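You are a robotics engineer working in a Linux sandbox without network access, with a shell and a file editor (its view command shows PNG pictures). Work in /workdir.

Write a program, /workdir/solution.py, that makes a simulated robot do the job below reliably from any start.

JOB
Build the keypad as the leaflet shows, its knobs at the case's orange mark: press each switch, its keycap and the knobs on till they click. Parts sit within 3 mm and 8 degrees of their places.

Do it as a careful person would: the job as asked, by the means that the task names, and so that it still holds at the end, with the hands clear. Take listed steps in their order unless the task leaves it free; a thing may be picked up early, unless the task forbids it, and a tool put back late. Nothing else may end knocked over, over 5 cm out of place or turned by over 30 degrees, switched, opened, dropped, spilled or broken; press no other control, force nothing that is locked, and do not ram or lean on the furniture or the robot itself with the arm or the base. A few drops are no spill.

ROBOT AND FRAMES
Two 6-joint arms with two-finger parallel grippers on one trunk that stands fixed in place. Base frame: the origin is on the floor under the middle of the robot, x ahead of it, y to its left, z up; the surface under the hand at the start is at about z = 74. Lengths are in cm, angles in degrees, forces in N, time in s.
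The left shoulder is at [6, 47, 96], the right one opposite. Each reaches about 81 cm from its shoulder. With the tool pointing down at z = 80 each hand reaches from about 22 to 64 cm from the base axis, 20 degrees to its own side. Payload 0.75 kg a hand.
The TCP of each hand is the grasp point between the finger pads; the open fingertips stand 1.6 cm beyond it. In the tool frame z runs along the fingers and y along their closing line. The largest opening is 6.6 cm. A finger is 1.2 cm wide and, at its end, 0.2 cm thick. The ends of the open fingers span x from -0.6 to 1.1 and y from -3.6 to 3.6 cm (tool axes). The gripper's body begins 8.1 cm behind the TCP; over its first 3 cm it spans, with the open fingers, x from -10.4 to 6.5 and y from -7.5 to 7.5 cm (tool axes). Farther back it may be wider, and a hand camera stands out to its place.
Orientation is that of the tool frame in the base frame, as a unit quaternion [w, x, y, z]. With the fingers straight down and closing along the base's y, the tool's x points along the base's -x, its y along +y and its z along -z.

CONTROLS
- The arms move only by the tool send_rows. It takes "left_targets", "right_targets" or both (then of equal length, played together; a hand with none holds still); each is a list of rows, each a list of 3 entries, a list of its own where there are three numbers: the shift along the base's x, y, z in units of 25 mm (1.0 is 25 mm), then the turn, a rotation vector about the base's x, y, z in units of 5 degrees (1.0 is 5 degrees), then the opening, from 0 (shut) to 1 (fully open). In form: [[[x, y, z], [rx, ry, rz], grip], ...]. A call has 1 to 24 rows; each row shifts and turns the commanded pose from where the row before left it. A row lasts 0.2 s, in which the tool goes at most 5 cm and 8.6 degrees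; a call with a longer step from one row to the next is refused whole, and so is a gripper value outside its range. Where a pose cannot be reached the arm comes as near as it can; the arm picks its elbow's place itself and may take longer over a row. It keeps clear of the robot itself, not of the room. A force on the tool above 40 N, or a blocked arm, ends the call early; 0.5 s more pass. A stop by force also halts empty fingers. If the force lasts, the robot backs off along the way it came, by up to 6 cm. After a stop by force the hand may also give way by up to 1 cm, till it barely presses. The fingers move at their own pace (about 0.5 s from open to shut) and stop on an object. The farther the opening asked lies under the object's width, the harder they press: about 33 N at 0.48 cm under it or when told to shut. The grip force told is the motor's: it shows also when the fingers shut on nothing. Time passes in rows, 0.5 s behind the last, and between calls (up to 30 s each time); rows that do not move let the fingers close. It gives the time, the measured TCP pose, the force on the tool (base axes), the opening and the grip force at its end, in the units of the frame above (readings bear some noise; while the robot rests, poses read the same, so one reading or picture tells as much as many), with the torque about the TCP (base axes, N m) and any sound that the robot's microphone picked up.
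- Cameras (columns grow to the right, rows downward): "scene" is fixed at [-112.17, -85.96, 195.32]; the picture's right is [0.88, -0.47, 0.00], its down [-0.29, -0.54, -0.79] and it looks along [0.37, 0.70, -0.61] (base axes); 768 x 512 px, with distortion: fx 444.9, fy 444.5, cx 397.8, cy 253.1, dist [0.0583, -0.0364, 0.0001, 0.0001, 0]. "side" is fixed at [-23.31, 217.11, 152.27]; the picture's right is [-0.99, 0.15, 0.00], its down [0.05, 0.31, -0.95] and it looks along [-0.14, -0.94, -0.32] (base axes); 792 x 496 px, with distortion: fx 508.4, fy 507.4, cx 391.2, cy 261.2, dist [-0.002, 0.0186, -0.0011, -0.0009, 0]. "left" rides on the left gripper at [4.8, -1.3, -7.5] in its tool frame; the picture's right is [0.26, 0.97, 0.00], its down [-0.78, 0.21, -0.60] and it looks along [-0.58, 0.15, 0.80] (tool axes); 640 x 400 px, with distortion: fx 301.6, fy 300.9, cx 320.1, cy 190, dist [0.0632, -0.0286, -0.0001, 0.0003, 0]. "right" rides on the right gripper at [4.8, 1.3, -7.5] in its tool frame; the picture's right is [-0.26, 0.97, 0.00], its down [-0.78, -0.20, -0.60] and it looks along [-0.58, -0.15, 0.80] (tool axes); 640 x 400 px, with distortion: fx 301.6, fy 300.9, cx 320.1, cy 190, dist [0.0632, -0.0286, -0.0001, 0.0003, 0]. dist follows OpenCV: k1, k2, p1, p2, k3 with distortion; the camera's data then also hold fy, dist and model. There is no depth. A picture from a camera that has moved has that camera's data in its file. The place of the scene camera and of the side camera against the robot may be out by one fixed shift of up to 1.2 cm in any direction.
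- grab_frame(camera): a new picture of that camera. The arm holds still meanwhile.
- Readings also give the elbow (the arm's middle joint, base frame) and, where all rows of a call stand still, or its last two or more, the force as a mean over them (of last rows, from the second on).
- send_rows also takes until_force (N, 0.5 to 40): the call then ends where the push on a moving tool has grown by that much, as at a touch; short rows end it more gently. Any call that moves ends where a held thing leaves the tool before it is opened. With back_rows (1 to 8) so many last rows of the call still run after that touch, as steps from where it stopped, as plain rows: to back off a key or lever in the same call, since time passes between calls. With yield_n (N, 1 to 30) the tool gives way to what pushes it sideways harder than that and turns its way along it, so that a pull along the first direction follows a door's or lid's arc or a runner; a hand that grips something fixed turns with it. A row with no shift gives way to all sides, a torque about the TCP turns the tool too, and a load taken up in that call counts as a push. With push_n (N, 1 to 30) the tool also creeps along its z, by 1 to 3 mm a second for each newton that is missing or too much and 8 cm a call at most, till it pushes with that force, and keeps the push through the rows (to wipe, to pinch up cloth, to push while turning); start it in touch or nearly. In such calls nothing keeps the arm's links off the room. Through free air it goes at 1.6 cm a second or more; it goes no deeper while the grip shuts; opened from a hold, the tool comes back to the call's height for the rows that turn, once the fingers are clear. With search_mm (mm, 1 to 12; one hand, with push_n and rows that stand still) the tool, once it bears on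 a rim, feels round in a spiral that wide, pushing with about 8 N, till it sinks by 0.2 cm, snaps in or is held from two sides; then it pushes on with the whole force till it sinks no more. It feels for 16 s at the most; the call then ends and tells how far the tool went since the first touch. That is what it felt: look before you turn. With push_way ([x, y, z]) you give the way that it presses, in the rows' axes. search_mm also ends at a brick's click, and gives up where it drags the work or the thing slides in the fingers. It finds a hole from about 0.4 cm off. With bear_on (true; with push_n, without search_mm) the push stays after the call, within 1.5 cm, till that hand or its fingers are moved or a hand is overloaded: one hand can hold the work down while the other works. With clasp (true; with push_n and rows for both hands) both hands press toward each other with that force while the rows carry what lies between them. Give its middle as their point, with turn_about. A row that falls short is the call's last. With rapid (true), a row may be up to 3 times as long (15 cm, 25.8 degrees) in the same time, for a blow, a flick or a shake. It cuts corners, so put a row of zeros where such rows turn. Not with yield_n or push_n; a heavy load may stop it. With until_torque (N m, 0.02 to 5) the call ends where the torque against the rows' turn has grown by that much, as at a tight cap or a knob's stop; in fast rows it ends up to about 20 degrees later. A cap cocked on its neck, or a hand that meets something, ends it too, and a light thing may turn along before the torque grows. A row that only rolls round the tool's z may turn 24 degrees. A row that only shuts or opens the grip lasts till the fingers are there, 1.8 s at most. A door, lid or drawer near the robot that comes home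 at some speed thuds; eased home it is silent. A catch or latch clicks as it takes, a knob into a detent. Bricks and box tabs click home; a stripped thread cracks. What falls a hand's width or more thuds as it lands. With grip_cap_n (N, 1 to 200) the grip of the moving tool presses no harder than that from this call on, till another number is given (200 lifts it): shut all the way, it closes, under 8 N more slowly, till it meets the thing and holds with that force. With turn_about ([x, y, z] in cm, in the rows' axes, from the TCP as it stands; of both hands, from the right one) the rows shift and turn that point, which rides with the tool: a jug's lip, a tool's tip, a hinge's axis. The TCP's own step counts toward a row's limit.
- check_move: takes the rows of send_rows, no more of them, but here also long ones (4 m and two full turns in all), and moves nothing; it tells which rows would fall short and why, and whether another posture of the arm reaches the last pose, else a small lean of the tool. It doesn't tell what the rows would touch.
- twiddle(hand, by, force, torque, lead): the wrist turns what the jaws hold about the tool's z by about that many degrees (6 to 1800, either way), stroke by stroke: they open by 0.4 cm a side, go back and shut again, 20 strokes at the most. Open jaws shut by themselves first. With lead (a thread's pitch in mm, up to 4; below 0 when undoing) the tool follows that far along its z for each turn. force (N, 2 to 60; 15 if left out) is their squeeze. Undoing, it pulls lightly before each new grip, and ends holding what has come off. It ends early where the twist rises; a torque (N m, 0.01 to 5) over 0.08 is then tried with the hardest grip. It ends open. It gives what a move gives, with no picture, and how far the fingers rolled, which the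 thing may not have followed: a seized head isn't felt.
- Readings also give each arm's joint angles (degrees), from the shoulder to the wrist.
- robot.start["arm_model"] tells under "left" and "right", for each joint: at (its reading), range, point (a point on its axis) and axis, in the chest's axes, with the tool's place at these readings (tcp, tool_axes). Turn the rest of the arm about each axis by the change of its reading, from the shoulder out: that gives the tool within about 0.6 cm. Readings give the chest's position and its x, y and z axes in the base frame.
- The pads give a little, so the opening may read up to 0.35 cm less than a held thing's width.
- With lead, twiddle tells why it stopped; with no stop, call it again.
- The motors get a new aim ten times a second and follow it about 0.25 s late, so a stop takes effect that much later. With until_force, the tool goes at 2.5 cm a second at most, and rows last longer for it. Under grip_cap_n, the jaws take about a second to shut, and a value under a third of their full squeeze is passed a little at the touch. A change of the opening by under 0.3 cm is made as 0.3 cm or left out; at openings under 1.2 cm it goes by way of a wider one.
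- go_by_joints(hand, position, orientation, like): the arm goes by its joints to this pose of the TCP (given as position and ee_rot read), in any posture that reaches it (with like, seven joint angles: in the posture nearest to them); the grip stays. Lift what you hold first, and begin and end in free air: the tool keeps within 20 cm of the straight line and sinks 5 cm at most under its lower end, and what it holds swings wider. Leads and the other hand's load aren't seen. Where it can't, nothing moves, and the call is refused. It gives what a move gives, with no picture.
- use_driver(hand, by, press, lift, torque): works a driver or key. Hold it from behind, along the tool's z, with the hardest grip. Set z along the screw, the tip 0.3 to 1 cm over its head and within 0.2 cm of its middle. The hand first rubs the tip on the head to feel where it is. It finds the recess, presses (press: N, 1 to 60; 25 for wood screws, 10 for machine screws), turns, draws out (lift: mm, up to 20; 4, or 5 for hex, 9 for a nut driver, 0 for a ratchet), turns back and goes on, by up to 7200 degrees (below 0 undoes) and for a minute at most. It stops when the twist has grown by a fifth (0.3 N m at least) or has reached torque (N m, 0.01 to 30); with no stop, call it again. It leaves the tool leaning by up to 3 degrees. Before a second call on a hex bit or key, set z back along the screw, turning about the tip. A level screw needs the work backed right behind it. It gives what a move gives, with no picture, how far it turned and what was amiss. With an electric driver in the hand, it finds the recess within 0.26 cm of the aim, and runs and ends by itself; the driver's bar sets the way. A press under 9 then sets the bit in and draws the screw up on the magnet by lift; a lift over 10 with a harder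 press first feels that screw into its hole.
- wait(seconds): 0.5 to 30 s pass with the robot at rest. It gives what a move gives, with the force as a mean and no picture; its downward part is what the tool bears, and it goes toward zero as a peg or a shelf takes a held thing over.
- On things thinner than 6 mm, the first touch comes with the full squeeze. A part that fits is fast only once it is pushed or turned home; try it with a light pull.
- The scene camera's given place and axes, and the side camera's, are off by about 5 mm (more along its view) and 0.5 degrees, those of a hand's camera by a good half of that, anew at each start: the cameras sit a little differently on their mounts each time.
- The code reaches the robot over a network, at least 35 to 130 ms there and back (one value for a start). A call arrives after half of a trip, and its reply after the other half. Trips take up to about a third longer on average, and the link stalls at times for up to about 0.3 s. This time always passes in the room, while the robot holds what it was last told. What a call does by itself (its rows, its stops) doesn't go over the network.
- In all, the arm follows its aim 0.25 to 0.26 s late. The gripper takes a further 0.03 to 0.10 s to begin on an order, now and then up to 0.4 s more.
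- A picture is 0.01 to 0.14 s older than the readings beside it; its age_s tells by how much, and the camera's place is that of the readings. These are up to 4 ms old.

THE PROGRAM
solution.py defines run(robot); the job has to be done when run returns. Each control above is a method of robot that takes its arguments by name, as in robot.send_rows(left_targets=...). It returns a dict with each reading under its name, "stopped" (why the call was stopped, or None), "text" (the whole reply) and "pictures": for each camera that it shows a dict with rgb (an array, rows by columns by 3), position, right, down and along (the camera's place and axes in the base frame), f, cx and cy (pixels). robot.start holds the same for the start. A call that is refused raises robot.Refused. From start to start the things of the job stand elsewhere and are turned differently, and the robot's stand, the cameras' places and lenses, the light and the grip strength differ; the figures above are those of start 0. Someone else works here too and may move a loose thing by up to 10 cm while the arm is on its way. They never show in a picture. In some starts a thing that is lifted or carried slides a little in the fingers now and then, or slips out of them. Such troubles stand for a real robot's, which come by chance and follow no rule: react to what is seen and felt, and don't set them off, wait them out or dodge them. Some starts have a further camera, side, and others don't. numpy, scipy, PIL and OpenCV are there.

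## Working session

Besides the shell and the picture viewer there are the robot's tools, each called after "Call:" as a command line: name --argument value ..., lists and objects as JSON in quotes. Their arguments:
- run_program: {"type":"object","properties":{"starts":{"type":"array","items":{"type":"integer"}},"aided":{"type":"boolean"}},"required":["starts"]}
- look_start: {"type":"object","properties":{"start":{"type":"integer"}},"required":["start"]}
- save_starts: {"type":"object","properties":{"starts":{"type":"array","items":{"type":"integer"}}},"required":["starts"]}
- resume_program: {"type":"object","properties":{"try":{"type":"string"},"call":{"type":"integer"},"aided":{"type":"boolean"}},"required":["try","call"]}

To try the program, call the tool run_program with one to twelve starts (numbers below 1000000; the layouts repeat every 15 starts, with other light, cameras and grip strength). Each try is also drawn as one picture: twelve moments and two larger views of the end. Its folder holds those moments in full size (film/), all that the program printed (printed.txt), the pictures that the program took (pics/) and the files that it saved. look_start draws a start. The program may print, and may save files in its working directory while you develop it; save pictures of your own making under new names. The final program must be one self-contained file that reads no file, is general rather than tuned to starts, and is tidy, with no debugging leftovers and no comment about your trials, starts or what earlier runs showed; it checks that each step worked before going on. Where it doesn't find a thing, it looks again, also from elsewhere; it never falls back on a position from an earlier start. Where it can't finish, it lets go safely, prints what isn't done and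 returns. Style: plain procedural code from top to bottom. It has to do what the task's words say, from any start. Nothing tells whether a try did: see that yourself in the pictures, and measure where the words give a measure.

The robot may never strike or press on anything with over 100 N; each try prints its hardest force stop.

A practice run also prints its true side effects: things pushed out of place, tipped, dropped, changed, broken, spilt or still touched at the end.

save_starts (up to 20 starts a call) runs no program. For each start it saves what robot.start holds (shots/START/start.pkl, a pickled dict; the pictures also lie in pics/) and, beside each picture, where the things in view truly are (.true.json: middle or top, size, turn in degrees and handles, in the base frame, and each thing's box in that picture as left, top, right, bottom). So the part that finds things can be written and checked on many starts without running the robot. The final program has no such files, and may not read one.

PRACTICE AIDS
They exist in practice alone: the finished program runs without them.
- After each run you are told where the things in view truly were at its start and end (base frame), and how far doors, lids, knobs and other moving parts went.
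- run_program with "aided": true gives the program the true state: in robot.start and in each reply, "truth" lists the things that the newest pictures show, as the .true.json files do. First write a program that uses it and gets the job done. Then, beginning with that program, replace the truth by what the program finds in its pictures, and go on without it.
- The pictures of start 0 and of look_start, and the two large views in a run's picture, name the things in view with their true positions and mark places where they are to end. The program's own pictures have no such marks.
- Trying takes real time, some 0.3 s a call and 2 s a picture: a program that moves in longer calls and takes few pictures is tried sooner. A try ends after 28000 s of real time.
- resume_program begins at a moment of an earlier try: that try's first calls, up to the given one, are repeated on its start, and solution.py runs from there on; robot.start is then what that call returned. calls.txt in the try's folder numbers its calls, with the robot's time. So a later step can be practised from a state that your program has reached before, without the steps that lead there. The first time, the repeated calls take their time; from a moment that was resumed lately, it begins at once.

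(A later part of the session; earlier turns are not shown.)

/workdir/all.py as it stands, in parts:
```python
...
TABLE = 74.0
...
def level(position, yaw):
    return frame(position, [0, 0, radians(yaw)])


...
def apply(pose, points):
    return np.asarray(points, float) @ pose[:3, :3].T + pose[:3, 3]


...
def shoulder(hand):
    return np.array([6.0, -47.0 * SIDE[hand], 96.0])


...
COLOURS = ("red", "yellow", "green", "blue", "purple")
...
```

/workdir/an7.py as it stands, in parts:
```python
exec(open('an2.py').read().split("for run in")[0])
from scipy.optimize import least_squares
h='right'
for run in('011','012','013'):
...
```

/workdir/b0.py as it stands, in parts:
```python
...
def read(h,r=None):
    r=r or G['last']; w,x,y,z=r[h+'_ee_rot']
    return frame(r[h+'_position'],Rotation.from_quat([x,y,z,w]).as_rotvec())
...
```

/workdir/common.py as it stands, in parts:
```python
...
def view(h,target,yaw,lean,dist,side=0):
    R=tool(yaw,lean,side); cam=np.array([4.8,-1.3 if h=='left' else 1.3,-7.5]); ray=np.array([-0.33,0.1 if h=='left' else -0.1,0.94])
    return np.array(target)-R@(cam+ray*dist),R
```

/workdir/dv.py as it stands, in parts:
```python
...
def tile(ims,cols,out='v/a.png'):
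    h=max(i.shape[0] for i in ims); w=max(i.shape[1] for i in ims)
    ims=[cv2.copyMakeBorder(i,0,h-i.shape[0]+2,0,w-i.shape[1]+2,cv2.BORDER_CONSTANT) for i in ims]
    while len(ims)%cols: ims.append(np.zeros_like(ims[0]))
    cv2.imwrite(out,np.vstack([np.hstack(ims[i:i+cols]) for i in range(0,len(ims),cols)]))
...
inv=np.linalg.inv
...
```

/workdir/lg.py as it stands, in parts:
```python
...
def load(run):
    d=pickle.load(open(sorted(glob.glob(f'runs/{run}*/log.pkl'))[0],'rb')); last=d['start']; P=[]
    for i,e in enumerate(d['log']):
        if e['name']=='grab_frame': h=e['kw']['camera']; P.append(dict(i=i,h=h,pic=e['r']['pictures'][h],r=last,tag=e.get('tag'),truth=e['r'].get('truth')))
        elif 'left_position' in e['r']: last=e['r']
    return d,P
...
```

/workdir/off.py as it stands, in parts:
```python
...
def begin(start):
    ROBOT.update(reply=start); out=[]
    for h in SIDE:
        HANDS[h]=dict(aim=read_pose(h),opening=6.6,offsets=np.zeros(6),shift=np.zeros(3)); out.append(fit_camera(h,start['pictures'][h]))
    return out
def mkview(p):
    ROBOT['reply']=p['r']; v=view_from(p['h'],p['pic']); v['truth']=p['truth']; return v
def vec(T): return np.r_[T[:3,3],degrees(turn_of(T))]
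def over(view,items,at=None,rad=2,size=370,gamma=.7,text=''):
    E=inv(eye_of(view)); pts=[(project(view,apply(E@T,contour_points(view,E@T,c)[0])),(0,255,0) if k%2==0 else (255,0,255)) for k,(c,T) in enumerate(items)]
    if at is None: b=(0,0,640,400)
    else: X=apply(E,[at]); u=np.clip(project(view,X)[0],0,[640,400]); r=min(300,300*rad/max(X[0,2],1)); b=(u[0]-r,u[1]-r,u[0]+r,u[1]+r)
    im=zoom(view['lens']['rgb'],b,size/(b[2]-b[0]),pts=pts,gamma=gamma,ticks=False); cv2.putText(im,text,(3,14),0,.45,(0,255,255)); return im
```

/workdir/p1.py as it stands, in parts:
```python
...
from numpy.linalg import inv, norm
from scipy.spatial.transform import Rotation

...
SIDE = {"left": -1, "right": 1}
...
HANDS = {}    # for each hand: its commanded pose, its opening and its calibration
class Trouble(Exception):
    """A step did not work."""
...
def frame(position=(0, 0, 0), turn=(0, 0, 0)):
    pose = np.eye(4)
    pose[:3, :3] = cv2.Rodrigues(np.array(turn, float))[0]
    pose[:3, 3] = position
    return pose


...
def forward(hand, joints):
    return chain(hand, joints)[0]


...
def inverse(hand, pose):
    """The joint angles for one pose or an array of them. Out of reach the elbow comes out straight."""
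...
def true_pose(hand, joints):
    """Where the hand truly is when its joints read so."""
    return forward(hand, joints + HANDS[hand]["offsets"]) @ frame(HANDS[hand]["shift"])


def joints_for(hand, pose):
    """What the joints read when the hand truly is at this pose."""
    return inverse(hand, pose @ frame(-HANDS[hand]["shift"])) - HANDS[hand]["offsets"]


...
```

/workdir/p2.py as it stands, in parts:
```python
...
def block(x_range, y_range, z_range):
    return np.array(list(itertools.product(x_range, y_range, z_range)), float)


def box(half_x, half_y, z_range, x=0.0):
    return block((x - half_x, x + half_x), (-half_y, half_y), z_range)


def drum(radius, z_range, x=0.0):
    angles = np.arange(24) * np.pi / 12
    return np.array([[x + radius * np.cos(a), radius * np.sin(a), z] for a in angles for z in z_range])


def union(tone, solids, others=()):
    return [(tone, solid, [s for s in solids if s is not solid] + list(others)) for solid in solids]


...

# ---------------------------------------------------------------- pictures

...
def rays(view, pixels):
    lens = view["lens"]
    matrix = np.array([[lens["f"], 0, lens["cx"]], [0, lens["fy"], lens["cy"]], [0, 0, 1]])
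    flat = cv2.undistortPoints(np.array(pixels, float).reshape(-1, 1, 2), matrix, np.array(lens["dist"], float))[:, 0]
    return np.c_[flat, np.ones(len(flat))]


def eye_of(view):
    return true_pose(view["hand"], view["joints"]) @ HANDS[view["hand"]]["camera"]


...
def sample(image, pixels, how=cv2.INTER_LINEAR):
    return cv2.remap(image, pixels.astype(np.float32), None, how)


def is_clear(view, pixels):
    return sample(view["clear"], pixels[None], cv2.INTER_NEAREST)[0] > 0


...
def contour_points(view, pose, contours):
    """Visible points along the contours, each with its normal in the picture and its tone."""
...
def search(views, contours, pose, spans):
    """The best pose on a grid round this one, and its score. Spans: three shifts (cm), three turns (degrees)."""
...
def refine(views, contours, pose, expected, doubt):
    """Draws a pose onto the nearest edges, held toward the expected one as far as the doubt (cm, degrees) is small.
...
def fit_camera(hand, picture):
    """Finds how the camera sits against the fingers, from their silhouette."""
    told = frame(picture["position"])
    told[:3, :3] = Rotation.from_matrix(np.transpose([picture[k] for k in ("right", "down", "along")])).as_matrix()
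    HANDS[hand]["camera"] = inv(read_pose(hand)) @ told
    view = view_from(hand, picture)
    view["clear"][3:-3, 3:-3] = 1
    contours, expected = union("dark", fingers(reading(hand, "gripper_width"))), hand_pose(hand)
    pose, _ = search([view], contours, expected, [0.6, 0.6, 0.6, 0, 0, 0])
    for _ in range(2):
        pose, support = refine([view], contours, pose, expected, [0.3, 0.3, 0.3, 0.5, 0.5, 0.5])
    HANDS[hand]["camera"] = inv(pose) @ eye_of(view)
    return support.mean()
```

```bash
cd /workdir && cat > p3.py <<'EOF'
# ---------------------------------------------------------------- coloured spots and calibration

HUES = {"red": (2, 9), "yellow": (50, 13), "green": (132, 22), "blue": (222, 16), "purple": (272, 20)}
SPOT_HEIGHTS = {"cap": 74.55, "knob": 74.8, "switch": 75.68, "square": 75.98}
BENCH = np.array([[22, -48], [68, 54]])


def on_plane(origins, directions, height):
    return origins + directions * ((height - origins[..., 2]) / directions[..., 2])[..., None]


def spots_in(view):
    """The coloured blobs of a part's size that a view shows whole."""
    image = cv2.GaussianBlur(view["image"], (0, 0), 1)
    hue, saturation, value = np.moveaxis(cv2.cvtColor(image, cv2.COLOR_RGB2HSV), 2, 0)
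    eye, spots = eye_of(view), []
    for colour, (middle, width) in HUES.items():
        mask = (abs((hue - middle + 180) % 360 - 180) < width) & (saturation > 0.27) & (saturation * value > 0.13)
        for outline in cv2.findContours(mask.astype(np.uint8), cv2.RETR_EXTERNAL, cv2.CHAIN_APPROX_NONE)[0]:
            hull = cv2.convexHull(outline)
            moments = cv2.moments(hull)
            if moments["m00"] < 60 or not is_clear(view, outline[:, 0]).all():
                continue
            pixel = np.array([moments["m10"], moments["m01"]]) / moments["m00"]
            ray = rays(view, pixel)[0]
            ray /= norm(ray)
            way = eye[:3, :3] @ ray
            distance = (eye[2, 3] - TABLE - 1.2) / max(-way[2], 0.01)
            size = np.sqrt(moments["m00"] * ray[2] ** 3) * distance / view["lens"]["f"]
            if way[2] > -0.5 or not 1.15 < size < 2.8 or cv2.contourArea(outline) < 0.8 * moments["m00"]:
                continue
            rim, around = (sample(image, pixel + k * (outline - pixel))[:, 0] for k in (0.75, 1.3))
            core = sample(image, pixel + np.array([[0.1], [0.25], [0.4], [0.55]]) * (outline - pixel))
            spots.append({"view": view, "ray": ray, "colour": colour, "distance": distance, "size": size,
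                          "hue": np.percentile(cv2.cvtColor(rim[None], cv2.COLOR_RGB2HSV)[..., 0], 30),
                          "around": np.percentile(around.mean(1), 40), "core": core.min(2).max()-np.percentile(rim.min(1),70), "pixel": pixel})
    return spots


EOF
cat > t5.py <<'EOF'
from off import *
rows={}
for run in ('015_start0','015_start1','015_start3','015_start22'):
    d,P=lg.load(run); begin(d['start']); V=[mkview(p) for p in P]; T={}
    for v in V:
        for t in v['truth']:
            n=t['name']
            if 'keycap' in n or 'key switch' in n: T[n]=(n.split()[0],'cap' if 'cap' in n else 'switch',np.array(t['centre']))
            if 'knob' in n: T[str(t['centre'])]=('yellow','knob',np.array(t['centre']))
            if 'board' in n and 'keypad' in n:
                for i,c in enumerate(COLOURS): T[c]=(c,'square',apply(level(t['centre'],t['yaw']),[-7.4+2.2*i,0,-.7]))
    for v in V:
        E=eye_of(v)
        for s in spots_in(v):
            e,k=min((norm(on_plane(E[:3,3],E[:3,:3]@s['ray'],X[2])-X),k) for c,k,X in T.values() if c==s['colour'])
            if e>3.5: print(run,'junk',s['colour'],on_plane(E[:3,3],E[:3,:3]@s['ray'],75),round(e,1)); continue
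            rows.setdefault(k+('y' if s['colour']=='yellow' else ''),[]).append([e,s['size'],s['hue'],s['around'],s['core']])
for n in sorted(rows): print(n,len(rows[n]),*np.percentile(rows[n],[0,10,50,90,100],axis=0).T)
EOF
python t5.py
```

```text
015_start0 junk yellow [81.22  6.28 75.  ] 25.0
015_start0 junk yellow [79.16  3.52 75.  ] 21.7
015_start22 junk yellow [73.27  9.66 75.  ] 13.2
015_start22 junk yellow [75.97  3.27 75.  ] 16.7
cap 103 [0.1  0.48 1.01 1.68 3.02] [1.46 1.67 1.8  1.9  1.99] [  1.64   2.46 220.44 271.11 273.18] [0.44 0.62 0.85 1.02 1.11] [-0.07 -0.02  0.01  0.06  0.1 ]
capy 30 [0.34 0.51 0.91 1.53 2.18] [1.7  1.82 1.91 1.97 2.01] [43.89 44.7  45.24 46.09 46.26] [0.56 0.63 0.88 0.97 1.1 ] [-0.12 -0.08 -0.01  0.05  0.1 ]
knoby 21 [0.39 0.39 1.06 1.51 1.75] [1.54 1.89 1.98 2.1  2.17] [39.69 39.81 40.48 41.03 41.94] [0.6  0.68 0.85 0.97 1.02] [0.01 0.02 0.06 0.1  0.36]
square 112 [0.07 0.15 0.48 0.82 2.35] [1.33 1.43 1.59 1.69 1.75] [  0.9    1.86 132.08 271.18 272.28] [0.2  0.26 0.37 0.56 0.72] [-0.02 -0.    0.03  0.16  0.36]
squarey 31 [0.1  0.22 0.46 0.78 1.71] [1.16 1.53 1.67 1.77 1.79] [39.8  43.93 45.96 47.99 52.04] [0.23 0.26 0.38 0.69 0.81] [-0.03 -0.03  0.01  0.1   0.27]
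switch 97 [0.18 0.37 0.89 1.85 2.81] [1.38 1.5  1.67 1.79 1.85] [  1.9    3.16 131.69 271.5  273.15] [0.13 0.17 0.23 0.35 0.46] [0.05 0.15 0.57 0.85 1.  ]
switchy 23 [0.06 0.33 1.02 1.9  2.24] [1.66 1.71 1.79 1.86 1.89] [44.17 44.48 45.35 45.9  46.78] [0.15 0.2  0.26 0.38 0.41] [0.07 0.16 0.54 0.98 1.14]
```

```bash
cd /workdir && cat >> p3.py <<'EOF'
def sight_lines(spots):
    eyes = {id(spot["view"]): spot["view"] for spot in spots}
    eyes = {key: eye_of(view) for key, view in eyes.items()}
    eyes = np.array([eyes[id(spot["view"])] for spot in spots])
    return eyes[:, :3, 3], np.einsum("nij,nj->ni", eyes[:, :3, :3], [spot["ray"] for spot in spots])


def kind_of(spots):
    hue, around, core = np.median([[spot["hue"], spot["around"], spot["core"]] for spot in spots], 0)
    if spots[0]["colour"] == "yellow" and hue < 43 and around > 0.58:
        return "knob"
    return "switch" if core > 0.22 else "cap" if around > 0.58 else "square"


def landmarks_from(spots, radius):
    """Groups the spots that different views show of the same thing on the bench."""
    if not spots:
        return []
    origins, ways = sight_lines(spots)
    places = on_plane(origins, ways, np.array([SPOT_HEIGHTS[kind_of([spot])] for spot in spots]))[:, :2]
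    colours, distances = (np.array([spot[key] for spot in spots]) for key in ("colour", "distance"))
    apart = norm(places[:, None] - places, axis=2) + 99 * (colours[:, None] != colours)
    free, landmarks = np.all((places > BENCH[0]) & (places < BENCH[1]), 1), []
    while free.any():
        seed = (free * (np.maximum(radius - apart, 0) @ free)).argmax()
        near = [i for i in np.argsort(-apart[seed]) if free[i] and apart[seed, i] < radius]
        members = list({id(spots[i]["view"]): i for i in near}.values())
        free[members] = False
        group = [spots[i] for i in members]
        kind = kind_of(group)
        hits = on_plane(origins[members], ways[members], SPOT_HEIGHTS[kind])
        position = np.average(hits, 0, (ways[members, 2] / distances[members]) ** 2)
        landmarks.append({"kind": kind, "colour": str(colours[seed]), "position": position, "spots": group})
    return landmarks


def calibrate(spots):
    """Finds the joints' reading errors and the cameras' lean that make all views agree on the landmarks."""
    doubt = np.tile(np.r_[radians([1.2, 0.7, 0.7, 2, 2, 1.5, 0.2, 0.2, 0.2]), 0.1, 0.1, 0.1], 2)

    def adopt(values):
        for state, own in zip(HANDS.values(), np.split(values * doubt, 2)):
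            state.update(offsets=own[:6], camera=frame(turn=own[6:9]) @ state["mount"], shift=own[9:])

    def misses(values, used, owners, heights):
        adopt(values[:24])
        origins, ways = sight_lines(used)
        toward = np.c_[values[24:].reshape(-1, 2), heights][owners] - origins
        angles = (toward / norm(toward, axis=1, keepdims=True) - ways) / 0.004
        return np.r_[(angles / (1 + (angles ** 2).sum(1, keepdims=True)) ** 0.3).ravel(), values[:24]]

    values = np.zeros(24)
    for radius in (3.0, 1.5, 0.8):
        landmarks = [mark for mark in landmarks_from(spots, radius) if len(mark["spots"]) > 1]
        if len(landmarks) < 3:
            raise Trouble("too few parts are in sight")
        used = [spot for mark in landmarks for spot in mark["spots"]]
        owners = [i for i, mark in enumerate(landmarks) for _ in mark["spots"]]
        positions = np.array([mark["position"] for mark in landmarks])
        values = least_squares(misses, np.r_[values[:24], positions[:, :2].ravel()], ftol=1e-3, max_nfev=25,
                               args=(used, owners, positions[:, 2])).x
        adopt(values[:24])


EOF
python - <<'EOF'
s=open('/workdir/p1.py').read()
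s=s.replace("from scipy.spatial.transform","from scipy.optimize import least_squares\nfrom scipy.spatial.transform")
open('/workdir/p1.py','w').write(s)
s=open('/workdir/p2.py').read()
s=s.replace('''    HANDS[hand]["camera"] = inv(pose) @ eye_of(view)''','''    HANDS[hand]["camera"] = HANDS[hand]["mount"] = inv(pose) @ eye_of(view)''')
open('/workdir/p2.py','w').write(s)
EOF
cat >> off.py <<'EOF'
def truths(V):
    T={}
    for v in V:
        for t in v['truth'] or []:
            n=t['name']; T[n+str(t['centre']) if 'knob' in n else n]=t
    return T
def marks(T):
    M=[]
    for n,t in T.items():
        if 'keycap' in n or 'key switch' in n: M.append((n.split()[0],'cap' if 'cap' in n else 'switch',np.array(t['centre'])))
        if 'knob' in n: M.append(('yellow','knob',np.array(t['centre'])))
        if n=='keypad board': M+=[(c,'square',apply(level(t['centre'],t['yaw']),[-7.4+2.2*i,0,-.7])) for i,c in enumerate(COLOURS)]
    return M
def survey_of(run):
    d,P=lg.load(run); begin(d['start']); V=[mkview(p) for p in P]; S=[s for v in V for s in spots_in(v)]; calibrate(S); return V,S,truths(V)
EOF
cat > t6.py <<'EOF'
from off import *
for run in ('015_start0','015_start1','015_start3','015_start22'):
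    t=time.time(); V,S,T=survey_of(run); print(run,round(time.time()-t,1),len(S)); M=marks(T)
    for h in SIDE: print(' ',degrees(HANDS[h]['offsets']),HANDS[h]['shift'],vec(HANDS[h]['camera']@inv(HANDS[h]['mount']))[3:])
    E={};R={};Z={}
    for m in landmarks_from(S,.8):
        e,k,X=min((norm(m['position']-X),k,tuple(X)) for c,k,X in M if c==m['colour'])
        if k!=m['kind'] or len(m['spots'])<2: print('  ',m['kind'],k,m['colour'],len(m['spots']),round(e,1)); continue
        E.setdefault(k,[]).append((m['position']-X)[:2]); o,w=sight_lines(m['spots']); R.setdefault(k,[]).extend(norm(np.cross(m['position']-o,w),axis=1))
        N=np.eye(3)-w[:,:,None]*w[:,None]; Z.setdefault(k,[]).append(np.linalg.solve(N.sum(0),np.einsum('nij,nj->i',N,o))[2]-SPOT_HEIGHTS[k])
    for k in E: print('  ',k,len(E[k]),np.mean(E[k],0),np.std(E[k],0),'res',np.percentile(R[k],[50,90]),'dz',np.median(Z[k]).round(2))
EOF
python t6.py
```

```text
015_start0 3.4 125
  [ 1.93 -0.23 -0.04 -2.85  0.72 -1.01] [-0.08 -0.03 -0.03] [ 0.03 -0.13 -0.02]
  [ 1.03 -0.03 -0.23 -0.68 -3.12  1.07] [-0.12  0.   -0.06] [-0.11 -0.12  0.02]
   square switch purple 5 1.2
   square switch green 5 1.2
   cap 5 [0.86 0.68] [0.06 0.04] res [0.03 0.05] dz 0.01
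   square 5 [0.11 0.48] [0.04 0.04] res [0.04 0.12] dz 0.03
   switch 3 [0.89 0.85] [0.07 0.05] res [0.03 0.05] dz -0.01
   knob 2 [0.97 0.38] [0.16 0.03] res [0.07 0.23] dz -0.16
015_start1 2.7 104
  [ 0.57 -0.22  0.22 -0.49  0.69  0.34] [-0.14 -0.03 -0.01] [ 0.11 -0.02  0.01]
  [-0.61 -0.19  0.04  2.67 -0.41  0.15] [-0.14  0.05 -0.02] [-0.09 -0.11  0.  ]
   square 5 [-0.16  0.28] [0.03 0.  ] res [0.02 0.05] dz 0.03
   cap 5 [0.03 0.34] [0.03 0.03] res [0.03 0.05] dz -0.01
   switch 5 [0.08 0.41] [0.02 0.03] res [0.02 0.06] dz -0.01
   knob 1 [0.05 0.33] [0. 0.] res [0.05 0.07] dz 0.08
015_start3 2.7 101
  [ 0.26 -0.32  0.27  0.07  1.9  -0.56] [-0.1  -0.01 -0.05] [-0.02 -0.09 -0.01]
  [ 0.41 -0.12  0.23 -1.67  1.   -1.18] [-0.13  0.01 -0.02] [-0.11 -0.13 -0.02]
   square switch purple 4 0.7
   knob knob yellow 1 0.6
   cap 5 [-0.45 -0.09] [0.02 0.07] res [0.02 0.05] dz -0.0
   square 5 [-0.72  0.07] [0.03 0.01] res [0.03 0.08] dz 0.0
   switch 4 [-0.46 -0.05] [0.02 0.01] res [0.02 0.05] dz -0.0
   knob 1 [-0.48 -0.06] [0. 0.] res [0.07 0.1 ] dz 0.1
015_start22 2.7 91
  [ 1.11 -0.35  0.45 -0.43  1.14 -2.2 ] [-0.1  -0.04 -0.07] [ 0.02 -0.07 -0.04]
  [ 1.71  0.23 -0.32 -2.58 -1.97 -0.29] [-0.14  0.01 -0.04] [-0.03 -0.05 -0.01]
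   square cap blue 1 2.1
   switch 5 [0.02 0.72] [0.05 0.04] res [0.03 0.08] dz 0.02
   cap 5 [0.14 0.46] [0.11 0.07] res [0.02 0.04] dz -0.04
   square 5 [-0.53  0.75] [0.05 0.03] res [0.03 0.09] dz -0.04
   knob 2 [0.13 0.31] [0.13 0.09] res [0.03 0.08] dz 0.02
```

```bash
cd /workdir && cat >> off.py <<'EOF'
def truecal(S,T,verbose=True,sag=False):
    M=marks(T); obs={h:[] for h in SIDE}
    for m in landmarks_from(S,1.5):
        e,k,X=min((norm(m['position']-X),k,tuple(X)) for c,k,X in M if c==m['colour'])
        if e<2.5 and k!='knob':
            for s in m['spots']: obs[s['view']['hand']].append((s,np.r_[X[:2],SPOT_HEIGHTS[k]]))
    db=np.r_[radians([3]*6+[.3]*3),.2,.2,.2]
    for h in SIDE:
        st=HANDS[h]; sp=[o[0] for o in obs[h]]; X=np.array([o[1] for o in obs[h]])
        def f(v):
            p=v*db; st.update(offsets=p[:6],camera=frame(turn=p[6:9])@st['mount'],shift=p[9:]); o,w=sight_lines(sp); return np.r_[np.cross(X-o,w).ravel()/.05,v]
        s=least_squares(f,np.zeros(12),loss='soft_l1'); r=f(s.x)
        if verbose: print('  true',h,degrees(st['offsets']),st['shift'],degrees(s.x*db)[6:9],'res',np.percentile(norm(r[:-12].reshape(-1,3),axis=1)*.05,[50,90]),len(sp))
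EOF
cat > t7.py <<'EOF'
from off import *
for run in ('015_start0','015_start1','015_start3','015_start22'):
    V,S,T=survey_of(run); print(run,[(m['kind'],sum(s['view']['hand']=='left' for s in m['spots']),len(m['spots'])) for m in landmarks_from(S,.8) if len({s['view']['hand'] for s in m['spots']})>1]); truecal(S,T)
EOF
python t7.py
```

```text
015_start0 [('switch', 1, 9), ('cap', 1, 8), ('cap', 1, 8), ('switch', 1, 6), ('switch', 1, 6), ('square', 1, 5), ('square', 1, 5)]
  true left [ 1.22 -0.21 -0.13 -2.82  0.78 -0.61] [-0.11  0.02  0.14] [ 0.12 -0.29 -0.01] res [0.05 0.11] 53
  true right [ 1.08  0.75 -0.29 -0.85 -1.75  1.6 ] [-0.13 -0.05 -0.57] [-0.52 -0.56  0.02] res [0.18 0.31] 65
015_start1 [('square', 7, 8), ('switch', 1, 7), ('cap', 1, 6), ('switch', 1, 6), ('cap', 1, 3)]
  true left [ 0.36 -0.21  0.04 -0.49  0.46  0.34] [-0.15 -0.06  0.06] [-0.04  0.19  0.  ] res [0.03 0.07] 46
  true right [-0.95 -0.14  0.17  2.64 -0.23  0.03] [-0.13  0.01 -0.14] [-0.37 -0.17 -0.  ] res [0.06 0.11] 54
015_start3 [('switch', 1, 7), ('switch', 1, 6), ('cap', 2, 5), ('knob', 1, 5), ('switch', 1, 5), ('square', 1, 4)]
  true left [ 0.85  0.77 -1.18 -0.07  2.25  0.2 ] [-0.05 -0.04 -0.16] [-0.39 -0.17  0.  ] res [0.07 0.15] 38
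  true right [ 0.22 -0.15 -0.21 -1.72  0.85 -1.25] [-0.2   0.03  0.2 ] [ 0.    0.06 -0.01] res [0.07 0.14] 57
015_start22 [('switch', 2, 9), ('cap', 1, 8), ('switch', 2, 7), ('cap', 1, 6), ('switch', 3, 5), ('switch', 1, 5), ('switch', 3, 5), ('cap', 1, 4)]
  true left [-0.    0.08 -0.29  0.22  0.89 -3.29] [-0.11 -0.14  0.19] [-0.31 -0.2  -0.02] res [0.17 0.31] 36
  true right [ 1.31  0.27  0.19 -2.31 -1.84  0.13] [-0.01  0.1  -0.27] [ 0.11 -0.6  -0.  ] res [0.08 0.18] 47
```

```bash
cd /workdir && python - <<'EOF'
s=open('off.py').read()
s=s.replace("db=np.r_[radians([3]*6+[.3]*3),.2,.2,.2]","db=np.r_[radians([3]*6+[.3]*3),.2,.2,.2,1,1,1,.01,.01]")
s=s.replace("shift=p[9:]); o,w=sight_lines(sp); return np.r_[np.cross(X-o,w)","shift=p[9:12]); o,w=sight_lines(sp); return np.r_[np.cross(apply(frame(p[12:15],[*p[15:],0]),X-shoulder(h))+shoulder(h)-o,w)").replace("np.zeros(12),loss","np.zeros(17),loss").replace("r[:-12]","r[:-17]").replace("degrees(s.x*db)[6:9],","degrees(s.x*db)[6:9],'base',(s.x*db)[12:15],degrees(s.x*db)[15:],")
open('off.py','w').write(s)
EOF
python t7.py
```

```text
015_start0 [('switch', 1, 9), ('cap', 1, 8), ('cap', 1, 8), ('switch', 1, 6), ('switch', 1, 6), ('square', 1, 5), ('square', 1, 5)]
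  true left [ 0.98 -0.54 -0.38 -2.86  1.08 -1.15] [-0.16 -0.   -0.04] [ 0.07 -0.03 -0.01] base [ 0.05 -0.23  0.49] [ 0.04 -0.06] res [0.02 0.11] 53
  true right [ 0.35  0.36 -0.42 -0.7  -2.96  1.11] [-0.14 -0.02 -0.12] [-0.22 -0.14  0.01] base [1.32 0.15 0.3 ] [-0.21  0.42] res [0.03 0.07] 65
015_start1 [('square', 7, 8), ('switch', 1, 7), ('cap', 1, 6), ('switch', 1, 6), ('cap', 1, 3)]
  true left [ 0.2  -0.47  0.14 -0.42  0.89  0.32] [-0.15 -0.01 -0.06] [0.25 0.01 0.  ] base [-0.26 -0.06  0.3 ] [ 0.09 -0.07] res [0.02 0.04] 46
  true right [-0.79  0.2  -0.15  2.67 -0.43  0.17] [-0.15  0.05 -0.04] [-0.13 -0.08  0.  ] base [ 0.14  0.29 -0.14] [-0.17  0.01] res [0.04 0.07] 54
015_start3 [('switch', 1, 7), ('switch', 1, 6), ('cap', 2, 5), ('knob', 1, 5), ('switch', 1, 5), ('square', 1, 4)]
  true left [-0.08 -0.06  0.48  0.2   1.66 -0.8 ] [-0.11 -0.03 -0.1 ] [-0.05  0.   -0.01] base [-0.99 -0.07 -0.21] [ 0.24 -0.23] res [0.03 0.07] 38
  true right [ 0.16  0.28  0.14 -1.63  0.92 -1.26] [-0.14  0.01  0.  ] [-0.07 -0.14 -0.01] base [-0.24 -0.41 -0.2 ] [0.31 0.36] res [0.03 0.07] 57
015_start22 [('switch', 2, 9), ('cap', 1, 8), ('switch', 2, 7), ('cap', 1, 6), ('switch', 3, 5), ('switch', 1, 5), ('switch', 3, 5), ('cap', 1, 4)]
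  true left [ 0.35  0.21  0.35 -0.39  1.24 -2.27] [-0.14 -0.03 -0.16] [ 0.03  0.06 -0.02] base [-0.74  0.14 -0.22] [0.29 0.01] res [0.03 0.09] 36
  true right [ 0.8   0.19 -0.38 -2.64 -1.95 -0.29] [-0.15  0.    0.01] [-0.08 -0.11 -0.  ] base [ 0.77 -0.14 -0.11] [ 0.01 -0.19] res [0.04 0.08] 47
```

```bash
cd /workdir && python - <<'EOF'
s=open('p3.py').read()
s=s.replace("np.array([[0.1], [0.25], [0.4], [0.55]])","np.arange(0.1, 0.9, 0.15)[:, None]").replace("core.min(2).max()-np.percentile(rim.min(1),70)","np.ptp(np.percentile(core.min(2), [35, 100]))")
s=s.replace("""np.r_[radians([1.2, 0.7, 0.7, 2, 2, 1.5, 0.2, 0.2, 0.2]), 0.1, 0.1, 0.1], 2)""","""np.r_[radians([0.5, 0.5, 0.5, 2, 2, 1.5, 0.2, 0.2, 0.2]), 0.2, 0.1, 0.1, 0.7, 0.7, 0.3], 2)""")
s=s.replace("shift=own[9:])","shift=own[9:12], base=own[12:])").replace("[:24]","[:30]").replace("[24:]","[30:]").replace("zeros(24)","zeros(30)")
open('p3.py','w').write(s)
s=open('p1.py').read()
s=s.replace('''    return forward(hand, joints + HANDS[hand]["offsets"]) @ frame(HANDS[hand]["shift"])''','''    state = HANDS[hand]
    return frame(state["base"]) @ forward(hand, joints + state["offsets"]) @ frame(state["shift"])''')
s=s.replace('''    return inverse(hand, pose @ frame(-HANDS[hand]["shift"])) - HANDS[hand]["offsets"]''','''    state = HANDS[hand]
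    return inverse(hand, frame(-state["base"]) @ pose @ frame(-state["shift"])) - state["offsets"]''')
open('p1.py','w').write(s)
s=open('off.py').read()
s=s.replace("shift=np.zeros(3));","shift=np.zeros(3),base=np.zeros(3));")
open('off.py','w').write(s)
EOF
sed -i "s/HANDS\[h\]\['shift'\],vec/HANDS[h]['shift'],HANDS[h]['base'],vec/" t6.py; python t5.py; python t6.py
```

```text
015_start0 junk yellow [81.22  6.28 75.  ] 25.0
015_start0 junk yellow [79.16  3.52 75.  ] 21.7
015_start22 junk yellow [73.27  9.66 75.  ] 13.2
015_start22 junk yellow [75.97  3.27 75.  ] 16.7
cap 103 [0.1  0.48 1.01 1.68 3.02] [1.46 1.67 1.8  1.9  1.99] [  1.64   2.46 220.44 271.11 273.18] [0.44 0.62 0.85 1.02 1.11] [0.02 0.04 0.1  0.22 0.31]
capy 30 [0.34 0.51 0.91 1.53 2.18] [1.7  1.82 1.91 1.97 2.01] [43.89 44.7  45.24 46.09 46.26] [0.56 0.63 0.88 0.97 1.1 ] [0.05 0.1  0.24 0.37 0.44]
knoby 21 [0.39 0.39 1.06 1.51 1.75] [1.54 1.89 1.98 2.1  2.17] [39.69 39.81 40.48 41.03 41.94] [0.6  0.68 0.85 0.97 1.02] [0.04 0.07 0.12 0.39 0.92]
square 112 [0.07 0.15 0.48 0.82 2.35] [1.33 1.43 1.59 1.69 1.75] [  0.9    1.86 132.08 271.18 272.28] [0.2  0.26 0.37 0.56 0.72] [0.04 0.07 0.13 0.31 0.8 ]
squarey 31 [0.1  0.22 0.46 0.78 1.71] [1.16 1.53 1.67 1.77 1.79] [39.8  43.93 45.96 47.99 52.04] [0.23 0.26 0.38 0.69 0.81] [0.11 0.13 0.18 0.47 0.62]
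switch 97 [0.18 0.37 0.89 1.85 2.81] [1.38 1.5  1.67 1.79 1.85] [  1.9    3.16 131.69 271.5  273.15] [0.13 0.17 0.23 0.35 0.46] [0.22 0.35 0.69 0.88 1.02]
switchy 23 [0.06 0.33 1.02 1.9  2.24] [1.66 1.71 1.79 1.86 1.89] [44.17 44.48 45.35 45.9  46.78] [0.15 0.2  0.26 0.38 0.41] [0.47 0.57 0.73 1.02 1.13]
015_start0 3.7 125
  [ 0.61 -0.31 -0.19 -2.88  0.86 -1.2 ] [-0.13 -0.02 -0.02] [ 0.92  0.18 -0.21] [ 0.06 -0.08 -0.02]
  [ 0.16 -0.03 -0.3  -0.73 -3.06  1.09] [-0.14  0.   -0.05] [-0.92 -0.18 -0.03] [-0.12 -0.1   0.02]
   switch square red 10 1.0
   switch cap yellow 5 1.2
   switch cap yellow 1 1.6
   switch cap blue 1 1.3
   switch cap blue 1 1.5
   switch cap red 1 1.7
   switch cap yellow 1 1.7
   switch cap green 1 2.1
   switch cap green 1 2.3
   switch cap yellow 1 1.5
   cap 4 [ 0.46 -0.21] [0.03 0.05] res [0.02 0.05] dz 0.01
   square 4 [ 0.78 -0.24] [0.01 0.  ] res [0.04 0.12] dz 0.02
   switch 5 [ 0.48 -0.22] [0.   0.04] res [0.03 0.05] dz -0.01
   knob 2 [ 0.52 -0.27] [0.11 0.04] res [0.05 0.23] dz -0.17
015_start1 4.5 104
  [ 0.48 -0.25  0.12 -0.47  0.79  0.3 ] [-0.15 -0.03 -0.01] [-0.01  0.09 -0.11] [ 0.1  -0.02  0.01]
  [-0.49 -0.06 -0.    2.66 -0.44  0.19] [-0.16  0.05  0.01] [ 0.01 -0.09  0.11] [-0.1  -0.08  0.  ]
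   switch cap yellow 2 1.6
   switch cap yellow 2 1.3
   switch cap red 1 1.7
   switch cap green 1 1.8
   cap cap red 1 0.4
   switch cap red 1 2.1
   square 5 [-0.18  0.28] [0.02 0.  ] res [0.02 0.05] dz 0.02
   switch 5 [0.05 0.43] [0.02 0.03] res [0.02 0.07] dz -0.02
   cap 4 [-0.    0.33] [0.04 0.03] res [0.03 0.04] dz -0.03
   knob 1 [0.02 0.33] [0. 0.] res [0.04 0.07] dz 0.08
015_start3 3.7 101
  [ 0.05 -0.15  0.19  0.07  1.93 -0.55] [-0.11 -0.01 -0.03] [ 0.21 -0.08  0.07] [-0.02 -0.06 -0.01]
  [ 0.13  0.03  0.18 -1.66  1.   -1.19] [-0.15  0.01 -0.01] [-0.21  0.08  0.12] [-0.09 -0.1  -0.02]
   switch cap yellow 1 1.3
   switch cap yellow 1 1.5
   knob knob yellow 1 0.7
   cap 5 [-0.53 -0.23] [0.04 0.04] res [0.02 0.04] dz 0.0
   switch 5 [-0.58 -0.25] [0.04 0.01] res [0.02 0.05] dz -0.02
   square 5 [-0.56 -0.12] [0.03 0.01] res [0.03 0.08] dz 0.01
   knob 1 [-0.51 -0.2 ] [0. 0.] res [0.07 0.09] dz 0.11
015_start22 3.3 91
  [ 0.24 -0.31  0.46 -0.4   0.96 -2.15] [-0.05 -0.07 -0.05] [ 0.86 -0.2  -0.02] [-0.06 -0.02 -0.04]
  [ 0.48  0.21 -0.27 -2.62 -1.95 -0.31] [-0.15  0.01 -0.04] [-0.86  0.2  -0.  ] [-0.04 -0.04 -0.01]
   switch square yellow 5 0.6
   switch square blue 5 0.5
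   switch square red 4 0.5
   square cap blue 1 1.6
   switch cap blue 1 1.7
   switch cap red 1 2.0
   switch 5 [ 0.17 -0.27] [0.06 0.03] res [0.03 0.07] dz 0.0
   cap 5 [ 0.16 -0.21] [0.04 0.05] res [0.02 0.04] dz -0.03
   knob 2 [ 0.13 -0.22] [0.06 0.04] res [0.03 0.08] dz 0.02
   square 2 [ 0.35 -0.1 ] [0.01 0.02] res [0.08 0.14] dz -0.19
```

```bash
cd /workdir && python - <<'EOF'
s=open('p3.py').read()
import re
s=s.replace("            core = sample(image, pixel + np.arange(0.1, 0.9, 0.15)[:, None] * (outline - pixel))\n","")
s=re.sub(r"            core = .*\n","",s)
s=s.replace(''' "core": np.ptp(np.percentile(core.min(2), [35, 100])),''','')
a=s.index('def kind_of'); b=s.index('def landmarks_from')
s=s[:a]+'''def kind_of(spots):
    """Switches stand on their dark holder; brass is redder than the yellow cap."""
    hue, around = np.median([[spot["hue"], spot["around"]] for spot in spots], 0)
    return "switch" if around < 0.52 else "knob" if spots[0]["colour"] == "yellow" and hue < 43 else "cap"


def board_among(landmarks):
    """The landmarks that lie in a row as the board's squares do, and the board's pose."""
    best, best_pose = [], None
    for first, last in itertools.permutations(landmarks, 2):
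        way = last["position"] - first["position"]
        apart = KEY_X[last["colour"]] - KEY_X[first["colour"]]
        if apart > 0 and abs(norm(way[:2]) - apart) < 0.5:
            pose = level([*first["position"][:2], REST_TOP], degrees(np.arctan2(way[1], way[0])))
            pose = pose @ frame([-KEY_X[first["colour"]], 0, 0])
            row = [mark for mark in landmarks
                   if norm(apply(inv(pose), mark["position"])[:2] - [KEY_X[mark["colour"]], 0]) < 0.5]
            if len(row) > max(len(best), 2):
                best, best_pose = row, pose
    return best, best_pose


'''+s[b:]
s=s.replace('''"spots": group})
    return landmarks''','''"spots": group})
    for mark in board_among(landmarks)[0]:
        mark["kind"], mark["position"][2] = "square", SPOT_HEIGHTS["square"]
    return landmarks''')
open('p3.py','w').write(s)
s=open('p2.py').read()
s=s.replace('''# ---------------------------------------------------------------- pictures''','''# Every thing has its origin under its middle; the keypad's parts have their x toward the knobs.
KEY_X = {colour: -7.4 + 2.2 * i for i, colour in enumerate(COLOURS)}
SHAFT_X = (4.4, 7.4)
REST_TOP, HOLDER_TOP = 75.8, 74.9
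PAD_TOP, BOARD_THICK, PLATE_THICK = 1.5, 0.2, 0.5

SLAB = box(9.95, 3.05, (0.1, 1.1))
WALLS = [wall * [end, 1, 1] for end in (1, -1) for wall in (
    block((9.03, 9.53), (-2.53, 2.53), (1.1, 2.2)), block((6.6, 9.53), (2.03, 2.53), (1.1, 2.2)),
    block((6.6, 9.53), (-2.53, -2.03), (1.1, 2.2)))]
MARK = block((5.94, 8.79), (-3.02, -2.65), [1.15])
SQUARES = [box(0.76, 0.76, [BOARD_THICK], x) for x in KEY_X.values()]
SHAFTS = [drum(0.3, (0.74, 1.66), x) for x in SHAFT_X]
HOLES = [box(0.76, 0.76, [PLATE_THICK], x) for x in KEY_X.values()] + [box(0.7, 0.7, [PLATE_THICK], x) for x in SHAFT_X]
HOUSING = np.r_[box(0.775, 0.775, (0.5, 0.58)), box(0.69, 0.69, [1.06])]
STEM = box(0.27, 0.27, (1.06, 1.45))
SOLIDS = {"case": [SLAB] + WALLS, "board": [box(9, 2, (0, BOARD_THICK))] + SHAFTS, "plate": [box(9, 2, (0, PLATE_THICK))],
          "switch": [HOUSING, STEM, box(0.69, 0.69, (0, 0.5))], "knob": [drum(0.99, (0, 1.58))],
          "cap": [np.r_[box(0.89, 0.89, (0, 0.7)), box(0.75, 0.75, [1.09])]], "holder": [box(9.2, 1.4, (0, 0.9))]}
CONTOURS = {
    "case": union("dark", SOLIDS["case"]) + [("dark", box(8.62, 1.5, (1.15, PAD_TOP)), WALLS), ("orange", MARK, WALLS)],
    "board": [("dark", SOLIDS["board"][0], SHAFTS)] + [(c, square, SHAFTS) for c, square in zip(COLOURS, SQUARES)],
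    "plate": [("light", SOLIDS["plate"][0], [])] + [("dark", hole, []) for hole in HOLES],
    "switch": [(None, HOUSING, [STEM]), ("light", STEM, [])],
    "cap": [(None, SOLIDS["cap"][0], [])], "knob": [("brass", SOLIDS["knob"][0], [])],
    "holder": [("dark", SOLIDS["holder"][0], [])]}


def contours_of(thing):
    return [(tone or thing["colour"], solid, others) for tone, solid, others in CONTOURS[thing["kind"]]]


# ---------------------------------------------------------------- pictures''')
open('p2.py','w').write(s)
EOF
cat >> off.py <<'EOF'
def things_true(S,T):
    "truth things moved into the calibrated frame"
    M=marks(T); A=[];B=[]
    for m in landmarks_from(S,.8):
        e,k,X=min((norm(m['position']-X),k,tuple(X)) for c,k,X in M if c==m['colour'])
        if e<2 and len(m['spots'])>2 and k!='knob': A.append(X[:2]); B.append(m['position'][:2])
    A=np.array(A)@[1,1j];B=np.array(B)@[1,1j]; r=np.vdot(A-A.mean(),B-B.mean()); r/=abs(r); t=B.mean()-r*A.mean(); G=level([t.real,t.imag,0],degrees(np.angle(r))); out=[]
    for n,t in T.items():
        for key,kind,z in(('keycap','cap',74),('key switch','switch',HOLDER_TOP),('knob','knob',74),('keypad case','case',74),('keypad board','board',75.8),('switch plate','plate',75.8),('switch holder','holder',74)):
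            if key in n: out.append(dict(kind=kind,colour=n.split()[0],pose=G@level([*t['centre'][:2],z],t['yaw'])))
    return out,G
def cached(run):
    import os
    f=f'/tmp/cal_{run}.pkl'; d,P=lg.load(run); begin(d['start']); V=[mkview(p) for p in P]; S=[s for v in V for s in spots_in(v)]
    if os.path.exists(f): HANDS.update(pickle.load(open(f,'rb')))
    else: calibrate(S); pickle.dump(HANDS,open(f,'wb'))
    return V,S,truths(V)
RUNS=('015_start0','015_start1','015_start3','015_start22')
EOF
cat > t8.py <<'EOF'
from off import *
R={};ims={}
for run in RUNS:
    V,S,T=cached(run); TH,G=things_true(S,T)
    for th in TH:
        c=contours_of(th); k=th['kind']; big=k in('case','board','plate','holder')
        vs=[v for v in V if norm(eye_of(v)[:3,3]-th['pose'][:3,3])<(36 if big else 27) and len(contour_points(v,inv(eye_of(v))@th['pose'],c)[0])>40]
        if not vs: continue
        P,_=search(vs,c,th['pose'],[.3,.3,0,0,0,0]); P,sup=refine(vs,c,P,P,[1,1,.001,.01,.01,5 if k!='knob' else .01])
        P2,_=refine(vs,c,P,P,[1,1,.3,.01,.01,5 if k!='knob' else .01])
        for v in vs:
            Q,sc=search([v],c,P@frame([.3,-.2,0],[0,0,.02 if big else .1]),[.6,.6,0,0,0,3 if big else 12*(k!='knob')]); Q,s=refine([v],c,Q,Q,[1,1,.001,.01,.01,5 if k!='knob' else .01])
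            Q2,_=refine([v],c,Q,Q,[1,1,.5,.01,.01,5 if k!='knob' else .01])
            e=vec(inv(P)@Q); to=(inv(P)@eye_of(v))[:2,3]; to/=norm(to)
            R.setdefault(k,[]).append([e[:2]@to,e[0]*to[1]-e[1]*to[0],e[5],Q2[2,3]-P[2,3],P2[2,3]-P[2,3],vec(inv(th['pose'])@P)[5],s.mean(),sc])
            ims.setdefault(k,[]).append((norm(e[:2]),over(v,[(c,Q)],apply(P,[0,0,.6]),10 if big else 1.8,500 if big else 250,text='%.2f %.2f'%(norm(e[:2]),s.mean()))))
np.set_printoptions(precision=3)
for k in R: print(k,len(R[k]),np.median(R[k],0),np.std(R[k],0),np.min(R[k],0)[-2:])
srt=lambda k:[i[1] for i in sorted(ims[k],key=lambda i:-i[0])]
tile(sum([srt(k)[:4]+srt(k)[len(ims[k])//2:][:2] for k in('cap','knob','switch')],[]),6)
tile(sum([srt(k)[:2]+srt(k)[len(ims[k])//2:][:1] for k in('case','plate')],[]),3,'v/b.png')
EOF
time python t8.py
```

```text
case 33 [-0.001  0.013  0.04   0.03   0.016  0.172  0.973  0.744] [0.226 0.164 0.315 0.125 0.024 0.314 0.063 0.093] [0.682 0.524]
board 40 [-0.001  0.002 -0.016 -0.006  0.004  0.159  0.97   0.739] [0.035 0.024 0.107 0.065 0.004 0.163 0.033 0.079] [0.886 0.52 ]
plate 38 [-0.    -0.001 -0.046 -0.061 -0.029  0.15   0.957  0.763] [0.048 0.034 0.237 0.147 0.024 0.273 0.063 0.049] [0.67  0.624]
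switch 74 [-0.055  0.001  0.238  0.362  0.14  -0.007  0.861  0.617] [0.058 0.029 2.38  0.259 0.064 0.825 0.127 0.096] [0.488 0.412]
cap 95 [-0.036  0.001  0.134 -0.456  0.054  0.049  1.     0.73 ] [0.04  0.033 1.827 0.186 0.083 0.884 0.082 0.085] [0.514 0.496]
knob 26 [-0.012  0.002  5.73  -0.458 -0.033 -0.     1.     0.704] [0.061 0.021 0.    0.296 0.132 0.    0.089 0.085] [0.745 0.496]
holder 36 [-0.042 -0.001 -0.036 -0.143  0.025  0.265  0.965  0.853] [0.108 0.119 0.201 0.175 0.021 0.335 0.06  0.057] [0.763 0.742]
real	0m28.668s
user	0m33.737s
sys	0m0.357s
```

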